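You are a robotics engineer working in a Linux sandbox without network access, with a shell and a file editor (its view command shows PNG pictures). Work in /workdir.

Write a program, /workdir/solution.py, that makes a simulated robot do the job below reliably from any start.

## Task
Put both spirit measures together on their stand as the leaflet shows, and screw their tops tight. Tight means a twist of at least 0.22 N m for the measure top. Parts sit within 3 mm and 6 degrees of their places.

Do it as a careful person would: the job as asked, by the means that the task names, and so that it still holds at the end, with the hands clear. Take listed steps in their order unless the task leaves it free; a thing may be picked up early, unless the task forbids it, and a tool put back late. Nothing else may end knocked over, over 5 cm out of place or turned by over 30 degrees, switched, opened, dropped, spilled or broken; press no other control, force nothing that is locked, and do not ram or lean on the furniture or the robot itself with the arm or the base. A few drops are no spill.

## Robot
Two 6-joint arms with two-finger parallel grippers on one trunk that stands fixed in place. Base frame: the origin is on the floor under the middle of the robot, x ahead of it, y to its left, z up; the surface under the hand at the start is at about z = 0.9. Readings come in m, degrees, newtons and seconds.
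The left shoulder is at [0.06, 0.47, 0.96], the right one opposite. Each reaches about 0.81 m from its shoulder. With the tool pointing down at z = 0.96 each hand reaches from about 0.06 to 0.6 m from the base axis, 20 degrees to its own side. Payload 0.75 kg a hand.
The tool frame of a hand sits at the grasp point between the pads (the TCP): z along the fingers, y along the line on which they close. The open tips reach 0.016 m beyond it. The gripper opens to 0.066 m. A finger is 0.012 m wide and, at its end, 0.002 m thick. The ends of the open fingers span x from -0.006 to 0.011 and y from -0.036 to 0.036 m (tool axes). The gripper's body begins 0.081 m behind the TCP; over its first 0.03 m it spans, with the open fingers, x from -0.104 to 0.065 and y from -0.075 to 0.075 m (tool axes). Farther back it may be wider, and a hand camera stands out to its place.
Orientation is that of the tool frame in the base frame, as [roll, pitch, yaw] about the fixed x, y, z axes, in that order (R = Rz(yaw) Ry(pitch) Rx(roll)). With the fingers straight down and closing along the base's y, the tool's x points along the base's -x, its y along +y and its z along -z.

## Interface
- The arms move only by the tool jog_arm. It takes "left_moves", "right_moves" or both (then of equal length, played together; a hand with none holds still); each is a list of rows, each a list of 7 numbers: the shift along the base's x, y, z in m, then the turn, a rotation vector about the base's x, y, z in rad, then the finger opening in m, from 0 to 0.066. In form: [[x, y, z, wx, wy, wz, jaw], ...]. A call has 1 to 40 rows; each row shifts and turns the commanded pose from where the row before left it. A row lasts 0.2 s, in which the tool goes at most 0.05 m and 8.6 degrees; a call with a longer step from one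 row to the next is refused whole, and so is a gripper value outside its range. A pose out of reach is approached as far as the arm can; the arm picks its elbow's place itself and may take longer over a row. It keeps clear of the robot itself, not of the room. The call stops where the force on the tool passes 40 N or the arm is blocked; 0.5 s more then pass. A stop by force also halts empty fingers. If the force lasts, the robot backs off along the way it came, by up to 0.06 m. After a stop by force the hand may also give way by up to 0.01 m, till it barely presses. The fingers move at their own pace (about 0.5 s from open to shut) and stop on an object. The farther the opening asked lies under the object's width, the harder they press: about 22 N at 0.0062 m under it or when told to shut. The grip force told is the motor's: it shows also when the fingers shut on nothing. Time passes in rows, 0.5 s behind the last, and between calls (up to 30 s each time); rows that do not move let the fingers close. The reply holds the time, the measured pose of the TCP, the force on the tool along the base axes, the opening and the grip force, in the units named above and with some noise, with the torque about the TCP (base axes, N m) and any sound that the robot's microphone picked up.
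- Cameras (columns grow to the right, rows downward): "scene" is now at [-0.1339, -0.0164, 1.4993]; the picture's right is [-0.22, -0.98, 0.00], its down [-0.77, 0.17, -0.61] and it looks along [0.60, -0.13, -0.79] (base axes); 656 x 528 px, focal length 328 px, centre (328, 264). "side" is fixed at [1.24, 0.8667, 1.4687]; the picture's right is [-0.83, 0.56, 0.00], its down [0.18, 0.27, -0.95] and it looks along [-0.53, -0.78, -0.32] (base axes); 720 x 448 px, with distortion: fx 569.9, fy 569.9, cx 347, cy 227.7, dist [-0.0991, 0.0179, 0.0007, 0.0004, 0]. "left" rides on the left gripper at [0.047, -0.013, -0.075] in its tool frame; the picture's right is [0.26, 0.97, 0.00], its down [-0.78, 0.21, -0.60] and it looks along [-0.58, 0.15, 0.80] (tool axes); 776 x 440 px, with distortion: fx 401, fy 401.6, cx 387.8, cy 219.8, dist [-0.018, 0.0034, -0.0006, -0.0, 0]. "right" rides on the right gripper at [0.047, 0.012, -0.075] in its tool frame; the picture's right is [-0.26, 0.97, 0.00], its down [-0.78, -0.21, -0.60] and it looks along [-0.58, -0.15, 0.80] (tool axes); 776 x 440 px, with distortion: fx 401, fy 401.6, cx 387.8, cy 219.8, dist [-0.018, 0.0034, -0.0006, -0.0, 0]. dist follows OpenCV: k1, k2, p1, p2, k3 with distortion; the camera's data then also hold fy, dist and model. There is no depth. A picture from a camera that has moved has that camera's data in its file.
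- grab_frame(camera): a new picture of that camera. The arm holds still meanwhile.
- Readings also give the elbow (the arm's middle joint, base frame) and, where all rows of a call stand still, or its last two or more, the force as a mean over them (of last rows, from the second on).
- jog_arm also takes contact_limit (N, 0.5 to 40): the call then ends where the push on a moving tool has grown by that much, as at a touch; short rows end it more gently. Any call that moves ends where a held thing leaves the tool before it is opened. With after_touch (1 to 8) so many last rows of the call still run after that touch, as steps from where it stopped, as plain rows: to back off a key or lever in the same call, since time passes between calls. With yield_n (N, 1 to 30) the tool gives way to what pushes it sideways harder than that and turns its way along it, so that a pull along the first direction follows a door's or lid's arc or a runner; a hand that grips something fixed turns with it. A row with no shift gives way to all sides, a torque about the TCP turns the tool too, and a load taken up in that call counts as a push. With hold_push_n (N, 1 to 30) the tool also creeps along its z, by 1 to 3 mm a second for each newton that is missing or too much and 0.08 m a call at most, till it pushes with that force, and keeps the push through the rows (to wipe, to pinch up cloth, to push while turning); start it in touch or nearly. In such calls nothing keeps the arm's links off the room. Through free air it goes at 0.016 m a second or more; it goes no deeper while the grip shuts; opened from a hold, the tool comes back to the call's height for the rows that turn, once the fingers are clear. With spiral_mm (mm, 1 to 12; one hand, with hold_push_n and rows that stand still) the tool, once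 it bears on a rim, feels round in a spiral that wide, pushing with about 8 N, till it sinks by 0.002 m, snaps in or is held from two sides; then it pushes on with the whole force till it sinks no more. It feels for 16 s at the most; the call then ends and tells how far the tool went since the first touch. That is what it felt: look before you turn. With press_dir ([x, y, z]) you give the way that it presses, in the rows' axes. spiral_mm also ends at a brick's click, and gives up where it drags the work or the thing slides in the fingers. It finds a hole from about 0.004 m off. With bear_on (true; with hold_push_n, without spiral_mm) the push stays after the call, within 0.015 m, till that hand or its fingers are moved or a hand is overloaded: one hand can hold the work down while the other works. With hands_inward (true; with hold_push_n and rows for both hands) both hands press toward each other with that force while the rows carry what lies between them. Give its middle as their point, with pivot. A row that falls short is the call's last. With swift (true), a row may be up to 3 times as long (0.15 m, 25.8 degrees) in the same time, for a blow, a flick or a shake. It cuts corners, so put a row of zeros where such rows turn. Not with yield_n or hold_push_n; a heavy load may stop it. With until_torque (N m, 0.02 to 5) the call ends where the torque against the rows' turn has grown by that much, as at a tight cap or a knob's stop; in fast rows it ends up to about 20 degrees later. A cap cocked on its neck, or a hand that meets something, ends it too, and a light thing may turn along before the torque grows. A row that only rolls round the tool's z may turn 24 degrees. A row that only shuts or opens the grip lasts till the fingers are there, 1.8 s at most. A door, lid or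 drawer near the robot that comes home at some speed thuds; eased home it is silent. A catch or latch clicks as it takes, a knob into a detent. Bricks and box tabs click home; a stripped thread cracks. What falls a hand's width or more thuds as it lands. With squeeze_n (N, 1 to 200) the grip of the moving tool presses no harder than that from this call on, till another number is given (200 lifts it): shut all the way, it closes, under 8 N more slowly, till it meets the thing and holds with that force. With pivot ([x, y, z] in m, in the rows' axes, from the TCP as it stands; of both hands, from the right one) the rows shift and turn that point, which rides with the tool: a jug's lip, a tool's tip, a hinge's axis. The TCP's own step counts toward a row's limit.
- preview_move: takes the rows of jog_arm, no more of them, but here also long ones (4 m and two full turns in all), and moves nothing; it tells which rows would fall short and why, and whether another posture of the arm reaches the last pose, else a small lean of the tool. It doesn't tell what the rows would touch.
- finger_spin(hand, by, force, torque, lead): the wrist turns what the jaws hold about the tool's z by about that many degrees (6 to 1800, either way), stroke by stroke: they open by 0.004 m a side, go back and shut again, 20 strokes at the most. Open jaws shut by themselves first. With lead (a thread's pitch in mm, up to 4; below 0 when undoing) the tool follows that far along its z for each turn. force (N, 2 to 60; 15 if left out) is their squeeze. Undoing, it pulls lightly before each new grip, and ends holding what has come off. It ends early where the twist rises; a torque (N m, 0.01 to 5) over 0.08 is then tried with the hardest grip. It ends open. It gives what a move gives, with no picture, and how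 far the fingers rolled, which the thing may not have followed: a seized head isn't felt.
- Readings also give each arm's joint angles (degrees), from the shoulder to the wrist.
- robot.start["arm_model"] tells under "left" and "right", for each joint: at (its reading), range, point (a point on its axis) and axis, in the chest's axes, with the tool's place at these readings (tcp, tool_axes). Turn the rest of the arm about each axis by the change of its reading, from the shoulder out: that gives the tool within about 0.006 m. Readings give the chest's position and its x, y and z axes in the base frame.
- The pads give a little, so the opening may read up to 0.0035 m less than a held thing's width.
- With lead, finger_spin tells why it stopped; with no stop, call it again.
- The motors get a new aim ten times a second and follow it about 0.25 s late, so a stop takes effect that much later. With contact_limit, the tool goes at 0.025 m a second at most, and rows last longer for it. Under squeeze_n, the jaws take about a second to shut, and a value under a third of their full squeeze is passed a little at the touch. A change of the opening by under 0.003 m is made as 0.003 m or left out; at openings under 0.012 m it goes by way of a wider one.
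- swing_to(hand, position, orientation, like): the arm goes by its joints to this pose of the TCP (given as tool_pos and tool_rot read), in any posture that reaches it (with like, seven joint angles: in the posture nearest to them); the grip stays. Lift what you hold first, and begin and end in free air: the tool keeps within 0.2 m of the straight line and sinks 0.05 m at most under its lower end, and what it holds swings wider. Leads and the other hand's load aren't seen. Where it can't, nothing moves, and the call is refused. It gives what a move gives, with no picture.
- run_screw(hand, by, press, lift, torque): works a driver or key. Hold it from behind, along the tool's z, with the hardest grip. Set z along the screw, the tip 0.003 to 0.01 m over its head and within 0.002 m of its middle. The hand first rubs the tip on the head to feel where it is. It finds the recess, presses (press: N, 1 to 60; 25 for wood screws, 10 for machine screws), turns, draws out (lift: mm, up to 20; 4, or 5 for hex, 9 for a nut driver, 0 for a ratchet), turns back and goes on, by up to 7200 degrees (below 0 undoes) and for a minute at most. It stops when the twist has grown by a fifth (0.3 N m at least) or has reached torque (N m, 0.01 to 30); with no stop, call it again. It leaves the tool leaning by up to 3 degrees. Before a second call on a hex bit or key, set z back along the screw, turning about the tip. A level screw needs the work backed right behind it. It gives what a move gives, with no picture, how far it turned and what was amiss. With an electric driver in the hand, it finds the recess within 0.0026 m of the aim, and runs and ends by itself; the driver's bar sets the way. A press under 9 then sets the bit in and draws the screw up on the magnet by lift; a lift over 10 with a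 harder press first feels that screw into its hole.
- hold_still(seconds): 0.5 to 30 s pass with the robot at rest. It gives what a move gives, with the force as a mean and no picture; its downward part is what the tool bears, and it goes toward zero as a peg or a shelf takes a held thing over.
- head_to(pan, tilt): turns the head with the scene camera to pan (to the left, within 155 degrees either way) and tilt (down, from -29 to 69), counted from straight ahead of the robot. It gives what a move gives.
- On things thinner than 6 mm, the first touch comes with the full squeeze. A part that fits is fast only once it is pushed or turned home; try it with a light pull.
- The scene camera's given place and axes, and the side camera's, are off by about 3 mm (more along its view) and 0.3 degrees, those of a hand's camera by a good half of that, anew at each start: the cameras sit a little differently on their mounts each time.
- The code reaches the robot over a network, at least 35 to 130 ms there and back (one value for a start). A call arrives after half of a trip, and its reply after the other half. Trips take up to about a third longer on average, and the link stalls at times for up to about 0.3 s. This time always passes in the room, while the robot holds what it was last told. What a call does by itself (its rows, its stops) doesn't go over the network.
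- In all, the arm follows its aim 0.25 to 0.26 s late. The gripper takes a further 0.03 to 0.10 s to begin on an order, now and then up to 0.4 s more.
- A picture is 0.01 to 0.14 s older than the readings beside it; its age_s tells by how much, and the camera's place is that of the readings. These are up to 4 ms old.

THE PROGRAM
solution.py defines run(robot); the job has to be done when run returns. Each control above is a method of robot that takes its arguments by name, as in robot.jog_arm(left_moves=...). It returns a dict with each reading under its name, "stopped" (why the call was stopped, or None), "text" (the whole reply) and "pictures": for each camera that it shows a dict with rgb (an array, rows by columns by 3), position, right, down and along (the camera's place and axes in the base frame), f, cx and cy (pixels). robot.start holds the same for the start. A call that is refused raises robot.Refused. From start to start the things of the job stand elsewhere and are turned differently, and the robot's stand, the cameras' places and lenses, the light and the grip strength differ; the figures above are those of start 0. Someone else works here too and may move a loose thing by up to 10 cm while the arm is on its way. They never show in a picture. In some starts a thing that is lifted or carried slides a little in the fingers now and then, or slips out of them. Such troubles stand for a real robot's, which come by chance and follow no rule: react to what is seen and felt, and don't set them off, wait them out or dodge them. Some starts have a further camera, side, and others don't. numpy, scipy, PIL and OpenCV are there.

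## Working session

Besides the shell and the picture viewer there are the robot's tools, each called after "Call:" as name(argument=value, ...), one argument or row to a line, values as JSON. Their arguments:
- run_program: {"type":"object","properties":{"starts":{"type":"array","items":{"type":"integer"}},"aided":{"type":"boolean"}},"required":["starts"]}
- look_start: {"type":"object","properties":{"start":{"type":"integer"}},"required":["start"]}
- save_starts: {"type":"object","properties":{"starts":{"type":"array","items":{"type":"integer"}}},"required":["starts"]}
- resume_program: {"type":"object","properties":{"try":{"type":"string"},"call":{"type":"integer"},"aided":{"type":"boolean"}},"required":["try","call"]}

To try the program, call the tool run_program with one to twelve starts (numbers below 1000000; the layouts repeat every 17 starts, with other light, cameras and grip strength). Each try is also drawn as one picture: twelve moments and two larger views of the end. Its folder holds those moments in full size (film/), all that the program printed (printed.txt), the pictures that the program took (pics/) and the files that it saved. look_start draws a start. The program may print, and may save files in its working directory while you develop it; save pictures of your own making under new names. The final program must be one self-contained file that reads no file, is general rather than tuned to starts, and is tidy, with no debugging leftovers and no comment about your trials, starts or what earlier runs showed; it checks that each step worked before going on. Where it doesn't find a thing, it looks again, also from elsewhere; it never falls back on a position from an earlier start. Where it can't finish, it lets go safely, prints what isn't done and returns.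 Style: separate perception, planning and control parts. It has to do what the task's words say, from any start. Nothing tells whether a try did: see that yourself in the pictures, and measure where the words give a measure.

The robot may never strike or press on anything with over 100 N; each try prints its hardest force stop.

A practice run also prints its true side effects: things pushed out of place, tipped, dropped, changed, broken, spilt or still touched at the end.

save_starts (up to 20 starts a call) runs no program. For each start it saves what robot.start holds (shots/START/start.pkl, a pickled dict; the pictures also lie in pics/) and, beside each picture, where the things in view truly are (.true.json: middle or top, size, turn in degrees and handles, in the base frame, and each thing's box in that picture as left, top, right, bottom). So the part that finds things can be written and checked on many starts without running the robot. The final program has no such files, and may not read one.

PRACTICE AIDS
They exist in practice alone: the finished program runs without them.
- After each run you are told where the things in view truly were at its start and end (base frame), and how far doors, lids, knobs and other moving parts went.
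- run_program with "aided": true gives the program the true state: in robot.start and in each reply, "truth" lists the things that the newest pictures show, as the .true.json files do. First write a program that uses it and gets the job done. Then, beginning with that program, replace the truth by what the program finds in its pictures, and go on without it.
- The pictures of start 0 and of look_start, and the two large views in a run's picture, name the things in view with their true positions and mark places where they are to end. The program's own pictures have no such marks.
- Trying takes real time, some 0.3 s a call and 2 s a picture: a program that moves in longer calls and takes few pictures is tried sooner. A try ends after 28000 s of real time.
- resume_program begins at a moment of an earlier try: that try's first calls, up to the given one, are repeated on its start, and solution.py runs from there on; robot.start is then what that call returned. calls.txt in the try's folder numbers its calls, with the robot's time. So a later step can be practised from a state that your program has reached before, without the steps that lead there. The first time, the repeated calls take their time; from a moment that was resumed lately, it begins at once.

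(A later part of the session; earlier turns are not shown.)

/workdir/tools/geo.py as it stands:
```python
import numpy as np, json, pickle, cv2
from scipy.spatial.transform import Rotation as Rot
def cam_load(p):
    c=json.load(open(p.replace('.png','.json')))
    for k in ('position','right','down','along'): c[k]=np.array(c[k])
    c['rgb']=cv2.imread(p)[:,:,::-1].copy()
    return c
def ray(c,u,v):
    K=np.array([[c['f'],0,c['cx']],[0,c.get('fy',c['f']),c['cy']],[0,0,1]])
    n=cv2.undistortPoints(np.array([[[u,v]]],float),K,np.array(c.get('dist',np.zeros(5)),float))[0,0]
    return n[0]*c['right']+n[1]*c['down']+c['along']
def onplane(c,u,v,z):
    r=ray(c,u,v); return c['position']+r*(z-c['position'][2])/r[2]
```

Call:
run_program(
  starts=[0],
)

```text
start 0: the program ran to its end; ended at 27 s after 26 calls; force stops 0; side effects: none; picture: runs/004_start0/film.png
truly, at the start (base frame, m): measure stand middle [0.395, -0.03, 0.976], turned -90.0 degrees; push bar middle [0.273, -0.088, 0.906], turned 91.0 degrees; spring middle [0.292, 0.034, 0.909], turned -45.0 degrees; valve body middle [0.406, -0.276, 0.913], turned 10.0 degrees; seal ring middle [0.446, -0.445, 0.915], turned -83.0 degrees; plunger middle [0.331, -0.056, 0.91], turned -19.0 degrees; short chamber middle [0.373, 0.24, 0.921], turned -84.0 degrees; cork collar middle [0.421, -0.34, 0.91], turned 56.0 degrees; push bar middle [0.295, 0.147, 0.906], turned 103.0 degrees; spring middle [0.458, -0.049, 0.909], turned 164.0 degrees; valve body middle [0.299, -0.445, 0.913], turned 28.0 degrees; seal ring middle [0.455, -0.52, 0.915], turned -83.0 degrees; plunger middle [0.375, 0.136, 0.91], turned 156.0 degrees; tall chamber middle [0.318, -0.314, 0.934], turned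 -174.0 degrees; cork collar middle [0.373, -0.537, 0.91], turned 13.0 degrees; measure top middle [0.321, -0.196, 0.918], turned 18.0 degrees
truly, at the end (base frame, m): measure stand middle [0.395, -0.03, 0.976], turned -90.0 degrees; push bar middle [0.273, -0.088, 0.906], turned 91.0 degrees; spring middle [0.292, 0.034, 0.909], turned -45.0 degrees; valve body middle [0.406, -0.276, 0.913], turned 10.0 degrees; seal ring middle [0.446, -0.445, 0.915], turned -83.0 degrees; plunger middle [0.331, -0.056, 0.91], turned -19.0 degrees; short chamber middle [0.373, 0.24, 0.921], turned -84.0 degrees; cork collar middle [0.421, -0.34, 0.91], turned 56.0 degrees; push bar middle [0.295, 0.147, 0.906], turned 103.0 degrees; spring middle [0.458, -0.049, 0.909], turned 164.0 degrees; valve body middle [0.299, -0.445, 0.913], turned 28.0 degrees; seal ring middle [0.455, -0.52, 0.915], turned -83.0 degrees; plunger middle [0.375, 0.136, 0.91], turned 156.0 degrees; tall chamber middle [0.318, -0.314, 0.934], turned -174.0 degrees; cork collar middle [0.373, -0.537, 0.91], turned 13.0 degrees; measure top middle [0.321, -0.196, 0.918], turned 18.0 degrees
[0.5486, -0.2011, 1.1554] [178.5, 69.9, -160.6]
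[0.7398, -0.1593, 1.1077] [-176.9, 79.3, -156.7]
[0.7422, -0.1122, 1.1179] [-180.0, 79.9, -156.2]
[0.7404, -0.1103, 1.1025] [179.4, 76.8, -156.1]
[0.7438, -0.1134, 1.0722] [179.1, 73.2, -157.3]
[0.7586, -0.1483, 1.1109] [147.7, 89.3, 168.0]
[0.5496, -0.1985, 1.1735] [-178.9, 71.7, -158.5]
[0.2476, -0.3014, 1.1642] [-179.1, 1.0, -179.8]
[0.5481, 0.1318, 1.1549] [-178.3, 69.9, 160.9]
[0.7275, 0.0923, 1.1111] [177.0, 78.5, 156.7]
[0.7274, 0.0915, 1.114] [177.7, 79.0, 157.1]
[0.7315, 0.0902, 1.0879] [176.7, 76.9, 156.5]
[0.7319, 0.09, 1.0797] [176.2, 76.0, 156.1]
[0.7333, 0.0887, 1.1244] [-178.3, 84.8, 160.6]
[0.6913, 0.0876, 1.0758] [172.5, 62.9, 156.5]
[0.3818, 0.1784, 1.2516] [176.1, 25.4, 174.0]
```

```bash
cd /workdir; cat > tools/mont.py <<'E'
import sys
from PIL import Image, ImageDraw
def mont(files,out,cols=2,rot=False,scale=1,crop=None):
    ims=[Image.open(f).convert('RGB') for f in files]
    if crop: ims=[i.crop(crop) for i in ims]
    if rot: ims=[i.rotate(180) for i in ims]
    if scale!=1: ims=[i.resize((int(i.width*scale),int(i.height*scale)),Image.LANCZOS) for i in ims]
    w=max(i.width for i in ims);h=max(i.height for i in ims)
    M=Image.new('RGB',(w*cols,h*((len(ims)+cols-1)//cols)))
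    for k,i in enumerate(ims):
        ImageDraw.Draw(i).text((3,3),files[k].split('/')[-1],fill=(255,255,0))
        M.paste(i,((k%cols)*w,(k//cols)*h))
    M.save(out)
if __name__=='__main__':
    import argparse
    a=argparse.ArgumentParser();a.add_argument('f',nargs='+');a.add_argument('-o',default='/workdir/view/m.png');a.add_argument('-c',type=int,default=2);a.add_argument('-r',action='store_true');a.add_argument('-s',type=float,default=1);a.add_argument('--crop',type=int,nargs=4)
    a=a.parse_args();mont(a.f,a.o,a.c,a.r,a.s,a.crop)
E
ls runs/004_start0/pics/*.png; python3 tools/mont.py -r $(ls runs/004_start0/pics/0[0-9][1-9]*.png runs/004_start0/pics/0[1-9]0*.png| sort | sed -n '1p;3p;5p;6p;8p;10p')
```

```text
runs/004_start0/pics/000_left.png
runs/004_start0/pics/000_right.png
runs/004_start0/pics/000_scene.png
runs/004_start0/pics/000_side.png
runs/004_start0/pics/003_right.png
runs/004_start0/pics/006_right.png
runs/004_start0/pics/008_right.png
runs/004_start0/pics/010_right.png
runs/004_start0/pics/012_right.png
runs/004_start0/pics/019_left.png
runs/004_start0/pics/021_left.png
runs/004_start0/pics/023_left.png
runs/004_start0/pics/025_left.png
runs/004_start0/pics/028_left.png
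```

View /workdir/view/m.png

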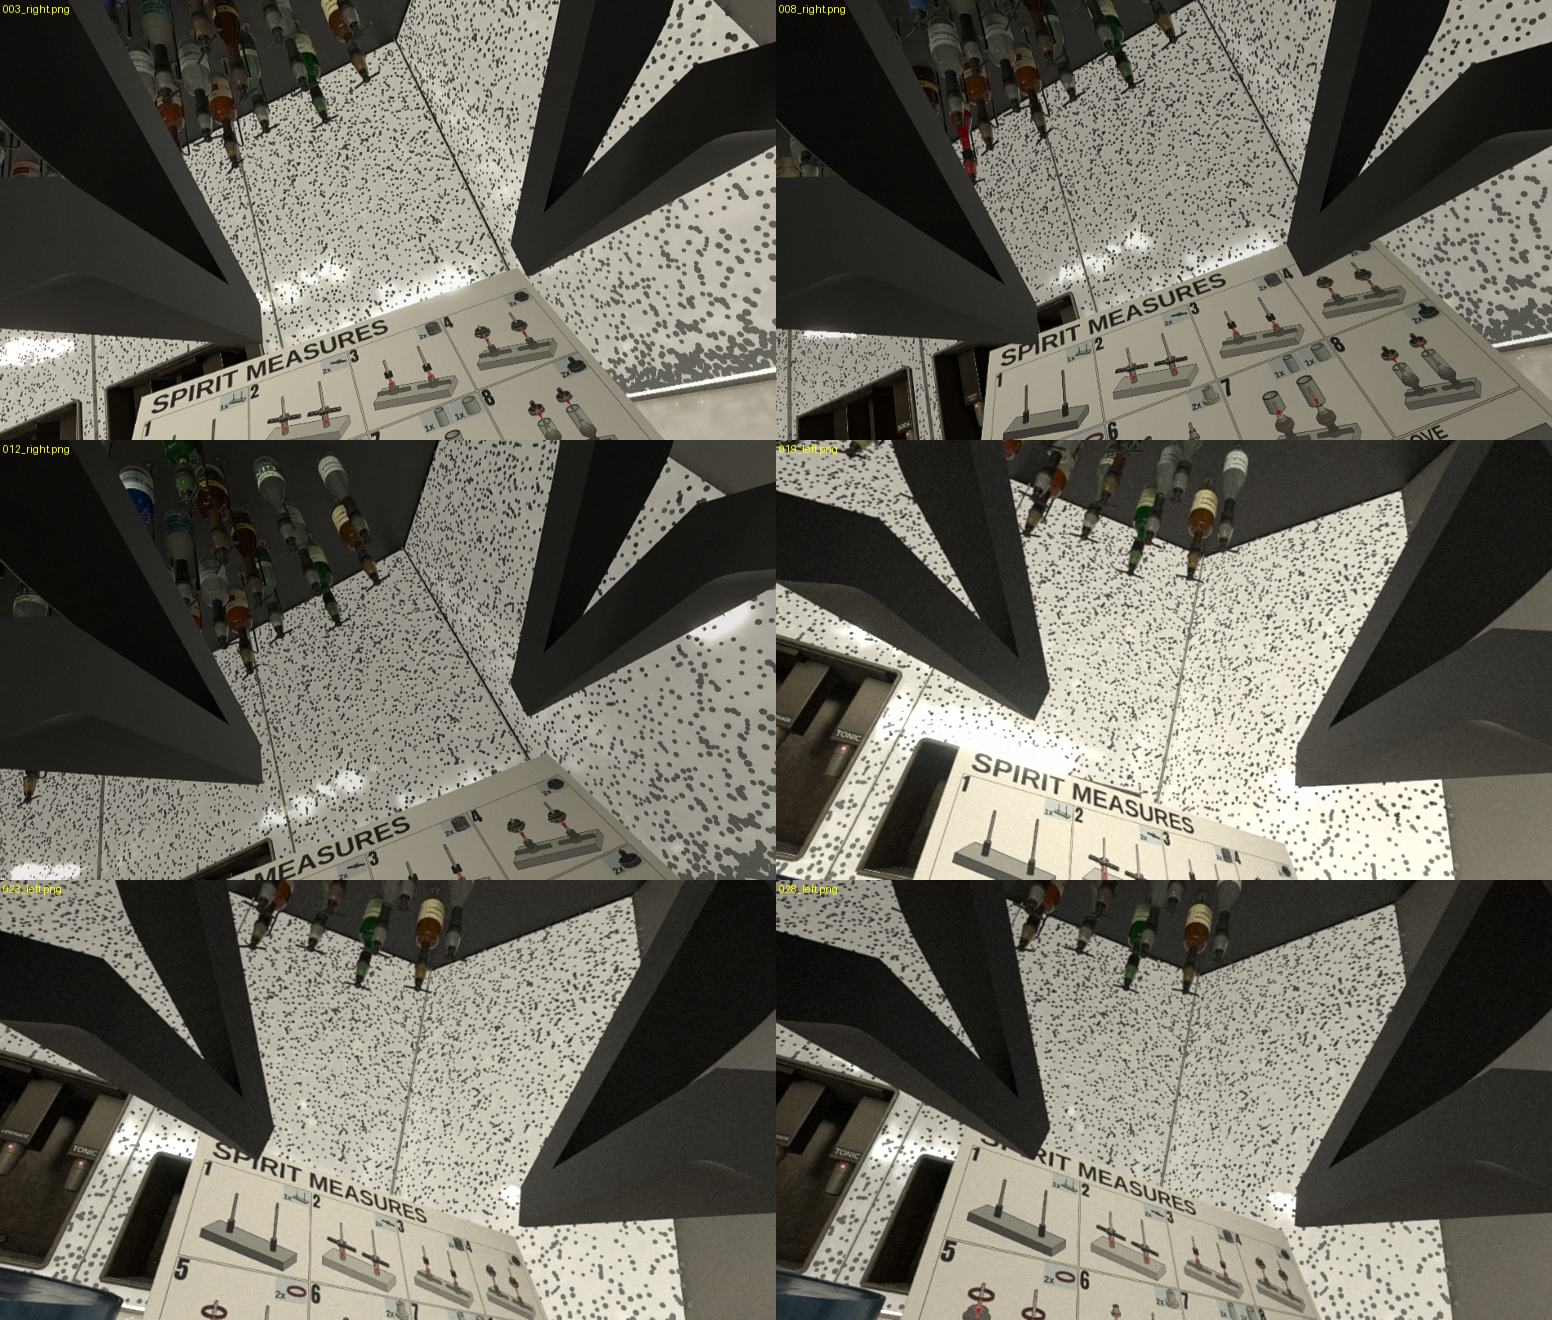

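```bash
cd /workdir; cat > solution.py <<'E'
import numpy as np, time
from scipy.spatial.transform import Rotation as Rot
def pose(r,h): return np.array(r[h+'_tool_pos']),Rot.from_euler('xyz',r[h+'_tool_rot'],degrees=True)
def go(robot,r,h,p,R,jaw=0.066):
    p0,R0=pose(r,h)
    d=np.array(p)-p0; w=(R*R0.inv()).as_rotvec()
    n=int(max(np.linalg.norm(d)/0.04,np.linalg.norm(w)/0.13))+1
    rows=[list(d/n)+list(w/n)+[jaw]]*n
    r=robot.jog_arm(**{h+'_moves':rows})
    print(r[h+'_tool_pos'],r[h+'_tool_rot'])
    return r
def run(robot):
    r=robot.start
    D=Rot.from_euler('xyz',[180,0,180],degrees=True)
    h='right'
    for p,tilt,yaw,roll in [((0.55,-0.2,1.15),70,20,0),((0.72,-0.2,1.04),65,20,0),((0.76,-0.17,1.02),72,25,0),((0.75,-0.12,1.02),72,35,0),((0.78,-0.2,1.02),80,15,0),((0.55,-0.2,1.15),85,20,0),((0.55,-0.2,1.15),85,20,-90),((0.55,-0.2,1.15),85,20,-180),
       ((0.76,-0.17,1.08),90,20,-180),((0.78,-0.2,1.04),90,15,-180),((0.74,-0.1,1.04),90,25,-180),((0.74,-0.1,1.08),90,35,-180),((0.77,-0.15,1.01),90,30,-180)]:
        r=go(robot,r,h,np.array(p),Rot.from_euler('z',yaw,degrees=True)*Rot.from_euler('y',-tilt,degrees=True)*D*Rot.from_euler('z',roll,degrees=True))
        if p[0]>.6: robot.grab_frame(camera=h)
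E
```

```text
(no output)
```

Call:
run_program(
  starts=[0],
)

```text
start 0: the program ran to its end; ended at 23 s after 22 calls; force stops 0; side effects: none; picture: runs/005_start0/film.png
truly, at the start (base frame, m): measure stand middle [0.395, -0.03, 0.976], turned -90.0 degrees; push bar middle [0.273, -0.088, 0.906], turned 91.0 degrees; spring middle [0.292, 0.034, 0.909], turned -45.0 degrees; valve body middle [0.406, -0.276, 0.913], turned 10.0 degrees; seal ring middle [0.446, -0.445, 0.915], turned -83.0 degrees; plunger middle [0.331, -0.056, 0.91], turned -19.0 degrees; short chamber middle [0.373, 0.24, 0.921], turned -84.0 degrees; cork collar middle [0.421, -0.34, 0.91], turned 56.0 degrees; push bar middle [0.295, 0.147, 0.906], turned 103.0 degrees; spring middle [0.458, -0.049, 0.909], turned 164.0 degrees; valve body middle [0.299, -0.445, 0.913], turned 28.0 degrees; seal ring middle [0.455, -0.52, 0.915], turned -83.0 degrees; plunger middle [0.375, 0.136, 0.91], turned 156.0 degrees; tall chamber middle [0.318, -0.314, 0.934], turned -174.0 degrees; cork collar middle [0.373, -0.537, 0.91], turned 13.0 degrees; measure top middle [0.321, -0.196, 0.918], turned 18.0 degrees
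truly, at the end (base frame, m): measure stand middle [0.395, -0.03, 0.976], turned -90.0 degrees; push bar middle [0.273, -0.088, 0.906], turned 91.0 degrees; spring middle [0.292, 0.034, 0.909], turned -45.0 degrees; valve body middle [0.406, -0.276, 0.913], turned 10.0 degrees; seal ring middle [0.446, -0.445, 0.915], turned -83.0 degrees; plunger middle [0.331, -0.056, 0.91], turned -19.0 degrees; short chamber middle [0.373, 0.24, 0.921], turned -84.0 degrees; cork collar middle [0.421, -0.34, 0.91], turned 56.0 degrees; push bar middle [0.295, 0.147, 0.906], turned 103.0 degrees; spring middle [0.458, -0.049, 0.909], turned 164.0 degrees; valve body middle [0.299, -0.445, 0.913], turned 28.0 degrees; seal ring middle [0.455, -0.52, 0.915], turned -83.0 degrees; plunger middle [0.375, 0.136, 0.91], turned 156.0 degrees; tall chamber middle [0.318, -0.314, 0.934], turned -174.0 degrees; cork collar middle [0.373, -0.537, 0.91], turned 13.0 degrees; measure top middle [0.321, -0.196, 0.918], turned 18.0 degrees
[0.5488, -0.2007, 1.1553] [178.7, 69.9, -160.5]
[0.7175, -0.2008, 1.0288] [-179.6, 64.4, -159.3]
[0.7589, -0.1701, 1.0176] [179.6, 71.3, -155.4]
[0.7533, -0.1218, 1.0215] [179.9, 72.6, -145.4]
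[0.7825, -0.1949, 0.9906] [-179.5, 78.1, -164.2]
[0.5564, -0.1978, 1.1708] [-172.2, 86.0, -152.2]
[0.5469, -0.201, 1.1526] [-96.8, 0.9, -67.7]
[0.5468, -0.2016, 1.1538] [-177.9, -83.5, 20.1]
[0.7546, -0.1715, 1.0822] [79.3, -89.4, 120.6]
[0.7802, -0.1975, 1.0393] [175.8, -89.6, 19.4]
[0.7428, -0.1044, 1.0399] [-11.4, -89.5, -144.3]
[0.7419, -0.0988, 1.0453] [-161.3, -89.3, 9.2]
[0.7455, -0.1053, 1.0467] [-131.3, -89.6, -21.0]
```

```bash
cd /workdir; f=$(ls runs/005_start0/pics/*right.png | tail -n +2); python3 tools/mont.py -r $(echo "$f" | head -4) -o view/a.png;  python3 tools/mont.py $(echo "$f" | tail -5) -o view/b.png
```

```text
(no output)
```

View /workdir/view/a.png

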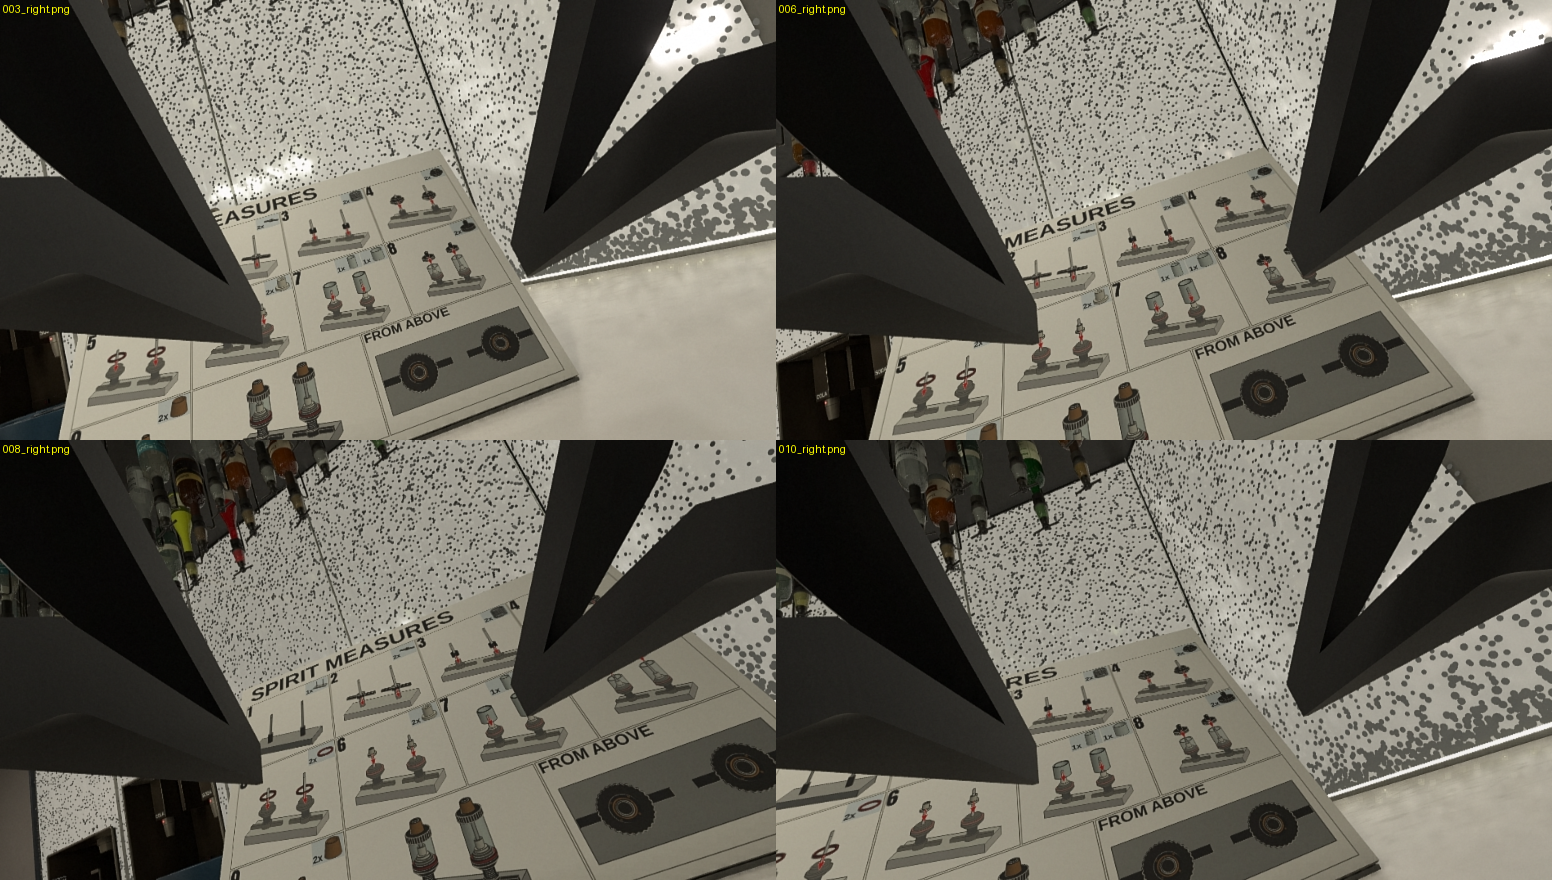

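View /workdir/view/b.png

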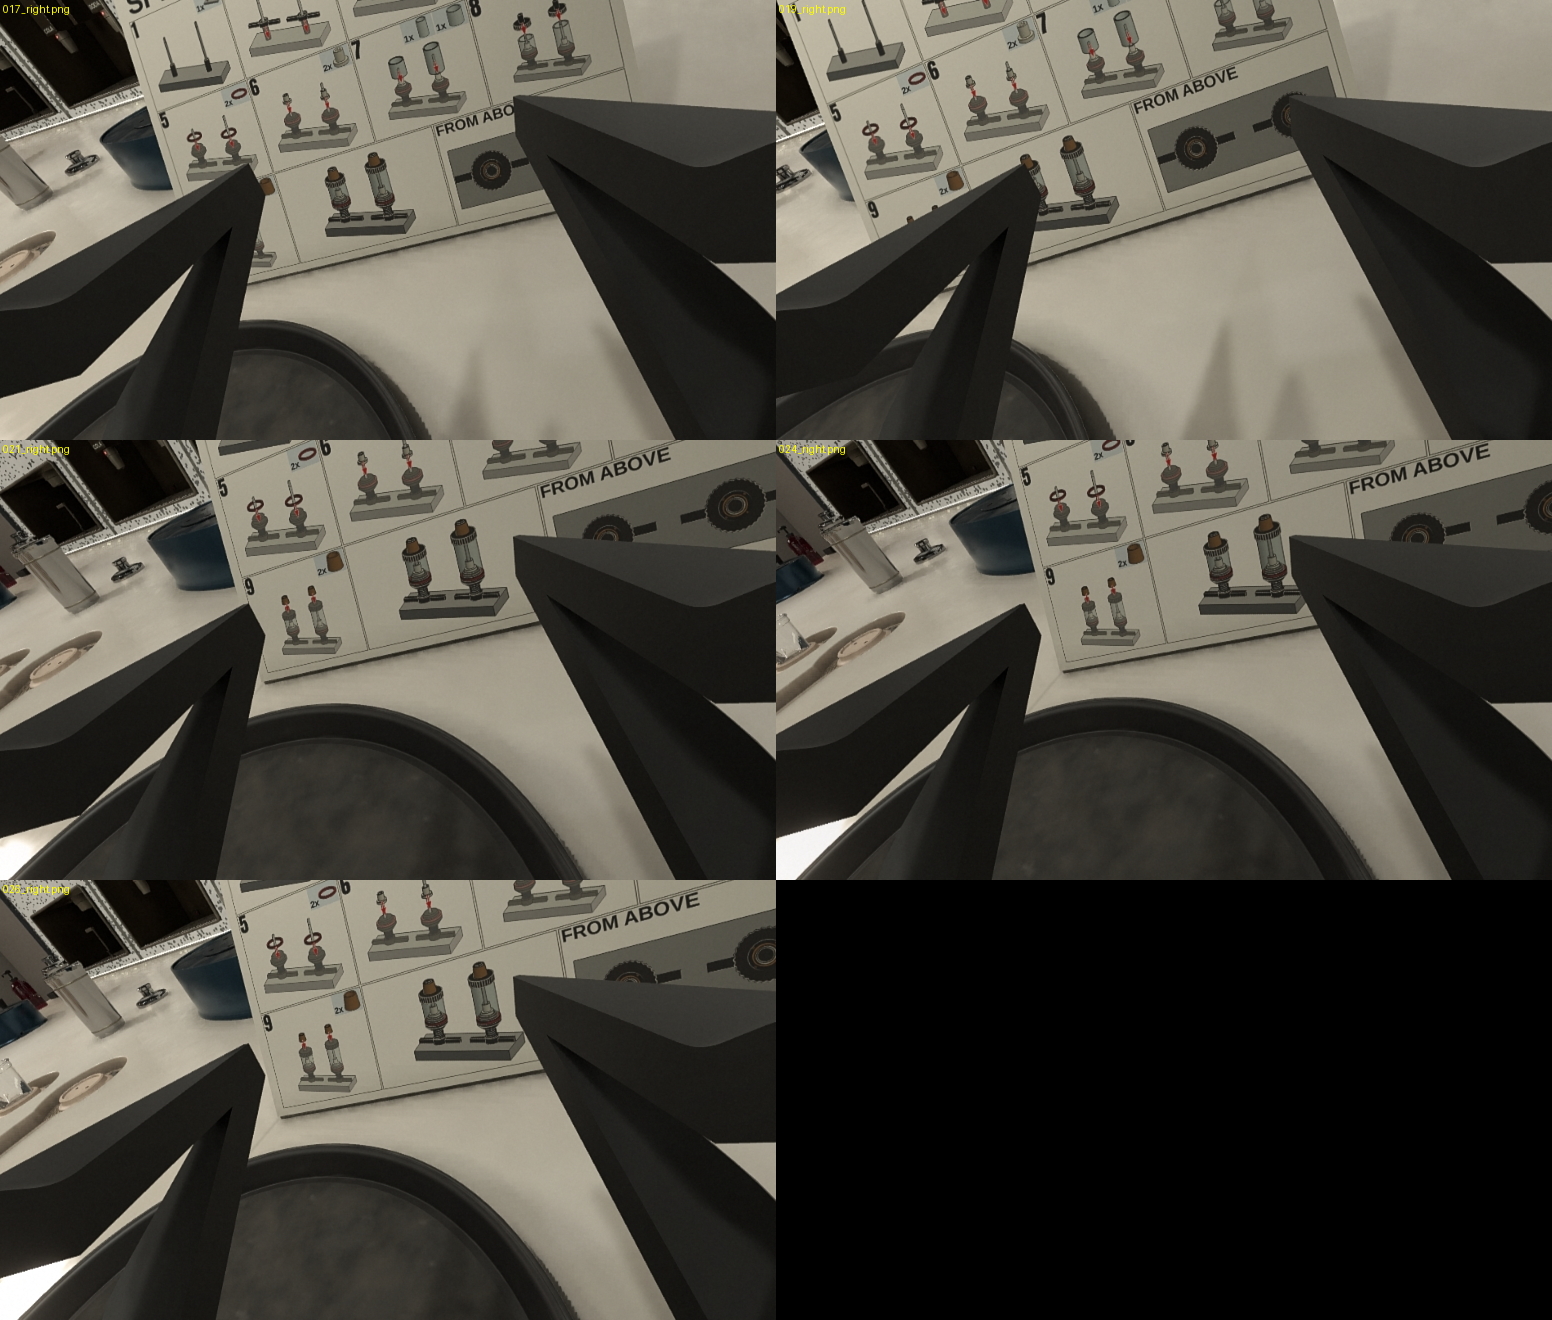

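```bash
cd /workdir; python3 -c "
from PIL import Image
a=Image.open('runs/005_start0/pics/006_right.png').rotate(180).crop((90,170,710,440)).resize((1860,810),Image.LANCZOS)
b=Image.open('runs/005_start0/pics/021_right.png').crop((210,0,776,250)).resize((1698,750),Image.LANCZOS)
M=Image.new('RGB',(1860,1560));M.paste(a,(0,0));M.paste(b,(0,810));M.save('view/a.png')"
```

```text
(no output)
```

View /workdir/view/a.png

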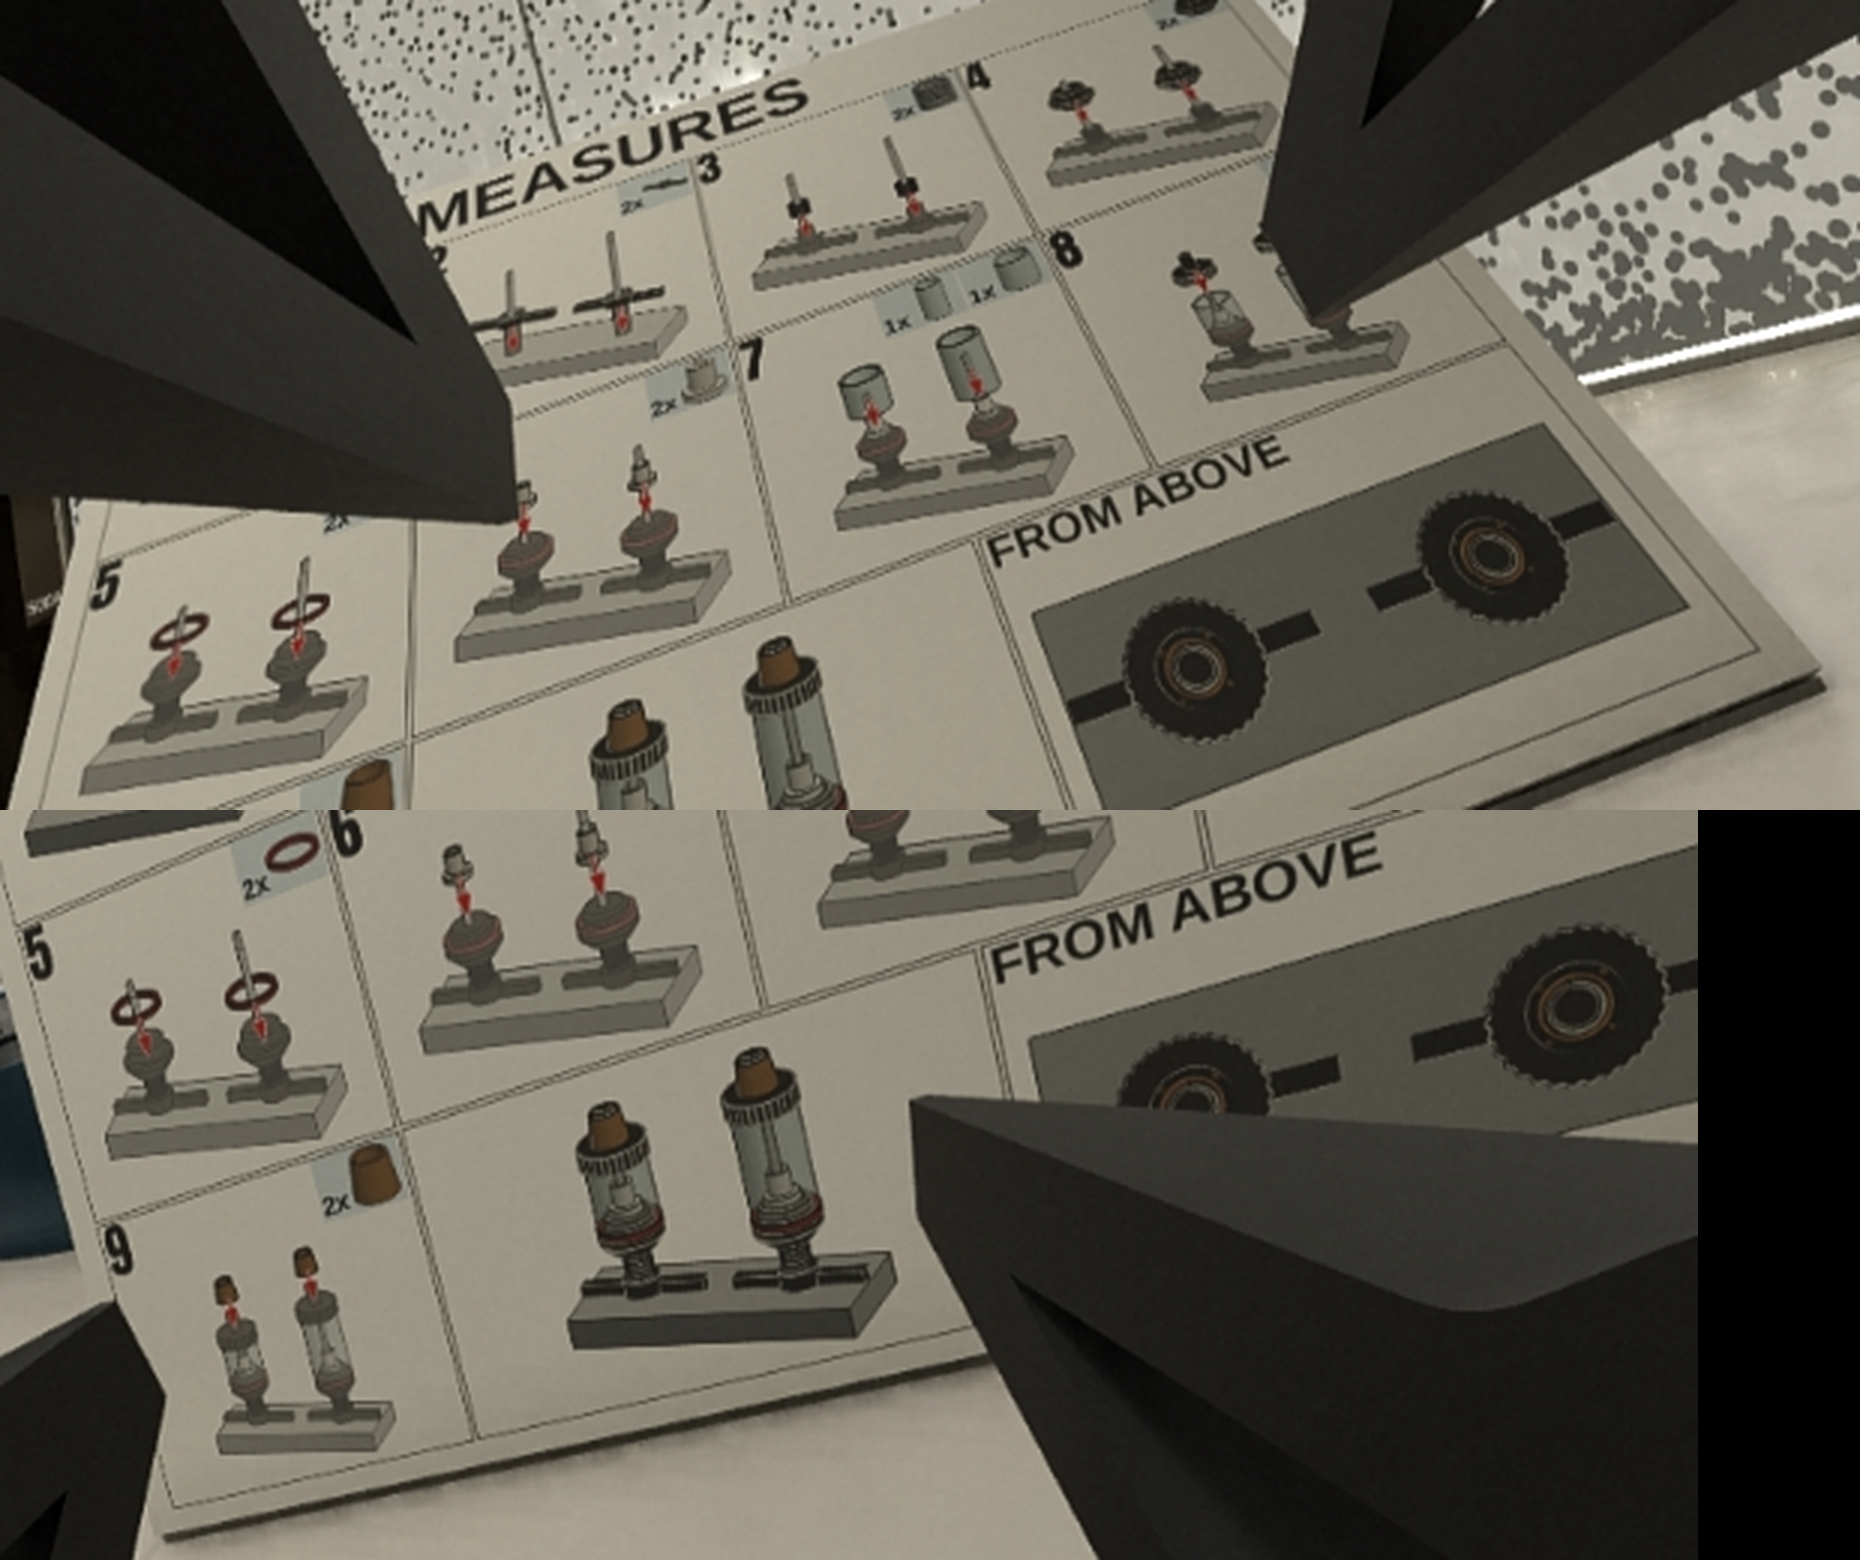

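```bash
cd /workdir; cat > solution.py <<'E'
import numpy as np, time, os, sys
from scipy.spatial.transform import Rotation as Rot
def pose(r,h): return np.array(r[h+'_tool_pos']),Rot.from_euler('xyz',r[h+'_tool_rot'],degrees=True)
class A:
    def __init__(s,robot,h):
        s.robot=robot;s.h=h;s.p,s.R=pose(robot.start,h)
    def go(s,p,R=None,jaw=0.066,extra=0):
        R=s.R if R is None else R
        d=np.array(p)-s.p; w=(R*s.R.inv()).as_rotvec()
        n=int(max(np.linalg.norm(d)/0.03,np.linalg.norm(w)/0.13))+1
        rows=[list(d/n)+list(w/n)+[jaw]]*n+[[0]*6+[jaw]]*extra
        r=s.robot.jog_arm(**{s.h+'_moves':rows})
        s.p=np.array(p,float);s.R=R
        q,Q=pose(r,s.h)
        open('log.txt','a').write(f"{s.h} {np.round(s.p,4)} err {np.round((q-s.p)*1000,1)} {np.round(np.degrees((Q*R.inv()).as_rotvec()),1)} F {r[s.h+'_wrist_force']} {r[s.h+'_joint angles']} {r['stopped']}\n")
        return r
def run(robot):
    print(os.getcwd(),os.path.exists('/workdir/tools/geo.py'),os.cpu_count(), robot.start['truth'].keys() if isinstance(robot.start['truth'],dict) else robot.start['truth'][0])
    D=Rot.from_euler('xyz',[180,0,180],degrees=True)
    Z=lambda a:Rot.from_euler('z',a,degrees=True)
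    Y=lambda a:Rot.from_euler('y',a,degrees=True)
    a=A(robot,'right');l=A(robot,'left')
    l.go((.25,.35,1.15),D)
    a.go((.3,-.2,1.1),D)
    for i in range(3): a.go(a.p)
    for ax in range(3):
        for st in [.001]*5+[-.001]*6+[.003,.003,-.003,-.003]:
            a.go(a.p+np.eye(3)[ax]*st)
    robot.head_to(pan=-25,tilt=35)
    for yaw in (0,90,-90):
        a.go((.25,-.2,1.2),Z(yaw)*D); robot.grab_frame(camera='scene')
        if yaw==90: a.go(a.p,D)
    a.go(a.p,D)
    a.go((.3,-.2,1.15),Z(90)*Y(-60)*D);robot.grab_frame(camera='scene')
    l.go((.3,.1,1.15),Z(-90)*Y(-60)*D);robot.grab_frame(camera='left')
    a.go((.3,-.15,1.1),Z(0)*D);robot.grab_frame(camera='left')
    a.go((.3,-.15,1.1),Z(90)*D);robot.grab_frame(camera='left')
    a.go((.3,-.15,1.1),Z(0)*D,jaw=.02);robot.grab_frame(camera='left');robot.grab_frame(camera='right')
E
```

```text
(no output)
```

Call:
run_program(
  starts=[0],
  aided=true,
)

```text
start 0: the program ran to its end; ended at 74 s after 70 calls; force stops 0; side effects: none; picture: runs/006_start0/film.png
truly, at the start (base frame, m): measure stand middle [0.395, -0.03, 0.976], turned -90.0 degrees; push bar middle [0.273, -0.088, 0.906], turned 91.0 degrees; spring middle [0.292, 0.034, 0.909], turned -45.0 degrees; valve body middle [0.406, -0.276, 0.913], turned 10.0 degrees; seal ring middle [0.446, -0.445, 0.915], turned -83.0 degrees; plunger middle [0.331, -0.056, 0.91], turned -19.0 degrees; short chamber middle [0.373, 0.24, 0.921], turned -84.0 degrees; cork collar middle [0.421, -0.34, 0.91], turned 56.0 degrees; push bar middle [0.295, 0.147, 0.906], turned 103.0 degrees; spring middle [0.458, -0.049, 0.909], turned 164.0 degrees; valve body middle [0.299, -0.445, 0.913], turned 28.0 degrees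; seal ring middle [0.455, -0.52, 0.915], turned -83.0 degrees; plunger middle [0.375, 0.136, 0.91], turned 156.0 degrees; tall chamber middle [0.318, -0.314, 0.934], turned -174.0 degrees; cork collar middle [0.373, -0.537, 0.91], turned 13.0 degrees; measure top middle [0.321, -0.196, 0.918], turned 18.0 degrees
truly, at the end (base frame, m): measure stand middle [0.395, -0.03, 0.976], turned -90.0 degrees; push bar middle [0.273, -0.088, 0.906], turned 91.0 degrees; spring middle [0.292, 0.034, 0.909], turned -45.0 degrees; valve body middle [0.406, -0.276, 0.913], turned 10.0 degrees; seal ring middle [0.446, -0.445, 0.915], turned -83.0 degrees; plunger middle [0.331, -0.056, 0.91], turned -19.0 degrees; short chamber middle [0.373, 0.24, 0.921], turned -84.0 degrees; cork collar middle [0.421, -0.34, 0.91], turned 56.0 degrees; push bar middle [0.295, 0.147, 0.906], turned 103.0 degrees; spring middle [0.458, -0.049, 0.909], turned 164.0 degrees; valve body middle [0.299, -0.445, 0.913], turned 28.0 degrees; seal ring middle [0.455, -0.52, 0.915], turned -83.0 degrees; plunger middle [0.375, 0.136, 0.91], turned 156.0 degrees; tall chamber middle [0.318, -0.314, 0.934], turned -174.0 degrees; cork collar middle [0.373, -0.537, 0.91], turned 13.0 degrees; measure top middle [0.321, -0.196, 0.918], turned 18.0 degrees
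/workdir/runs/006_start0 True 2 {'name': 'measure stand', 'centre': [0.395, -0.03, 0.976], 'size': [0.19, 0.07, 0.152], 'yaw': -90.0, 'tilt': 0, 'foot_top_z': [0.9, 1.052]}
```

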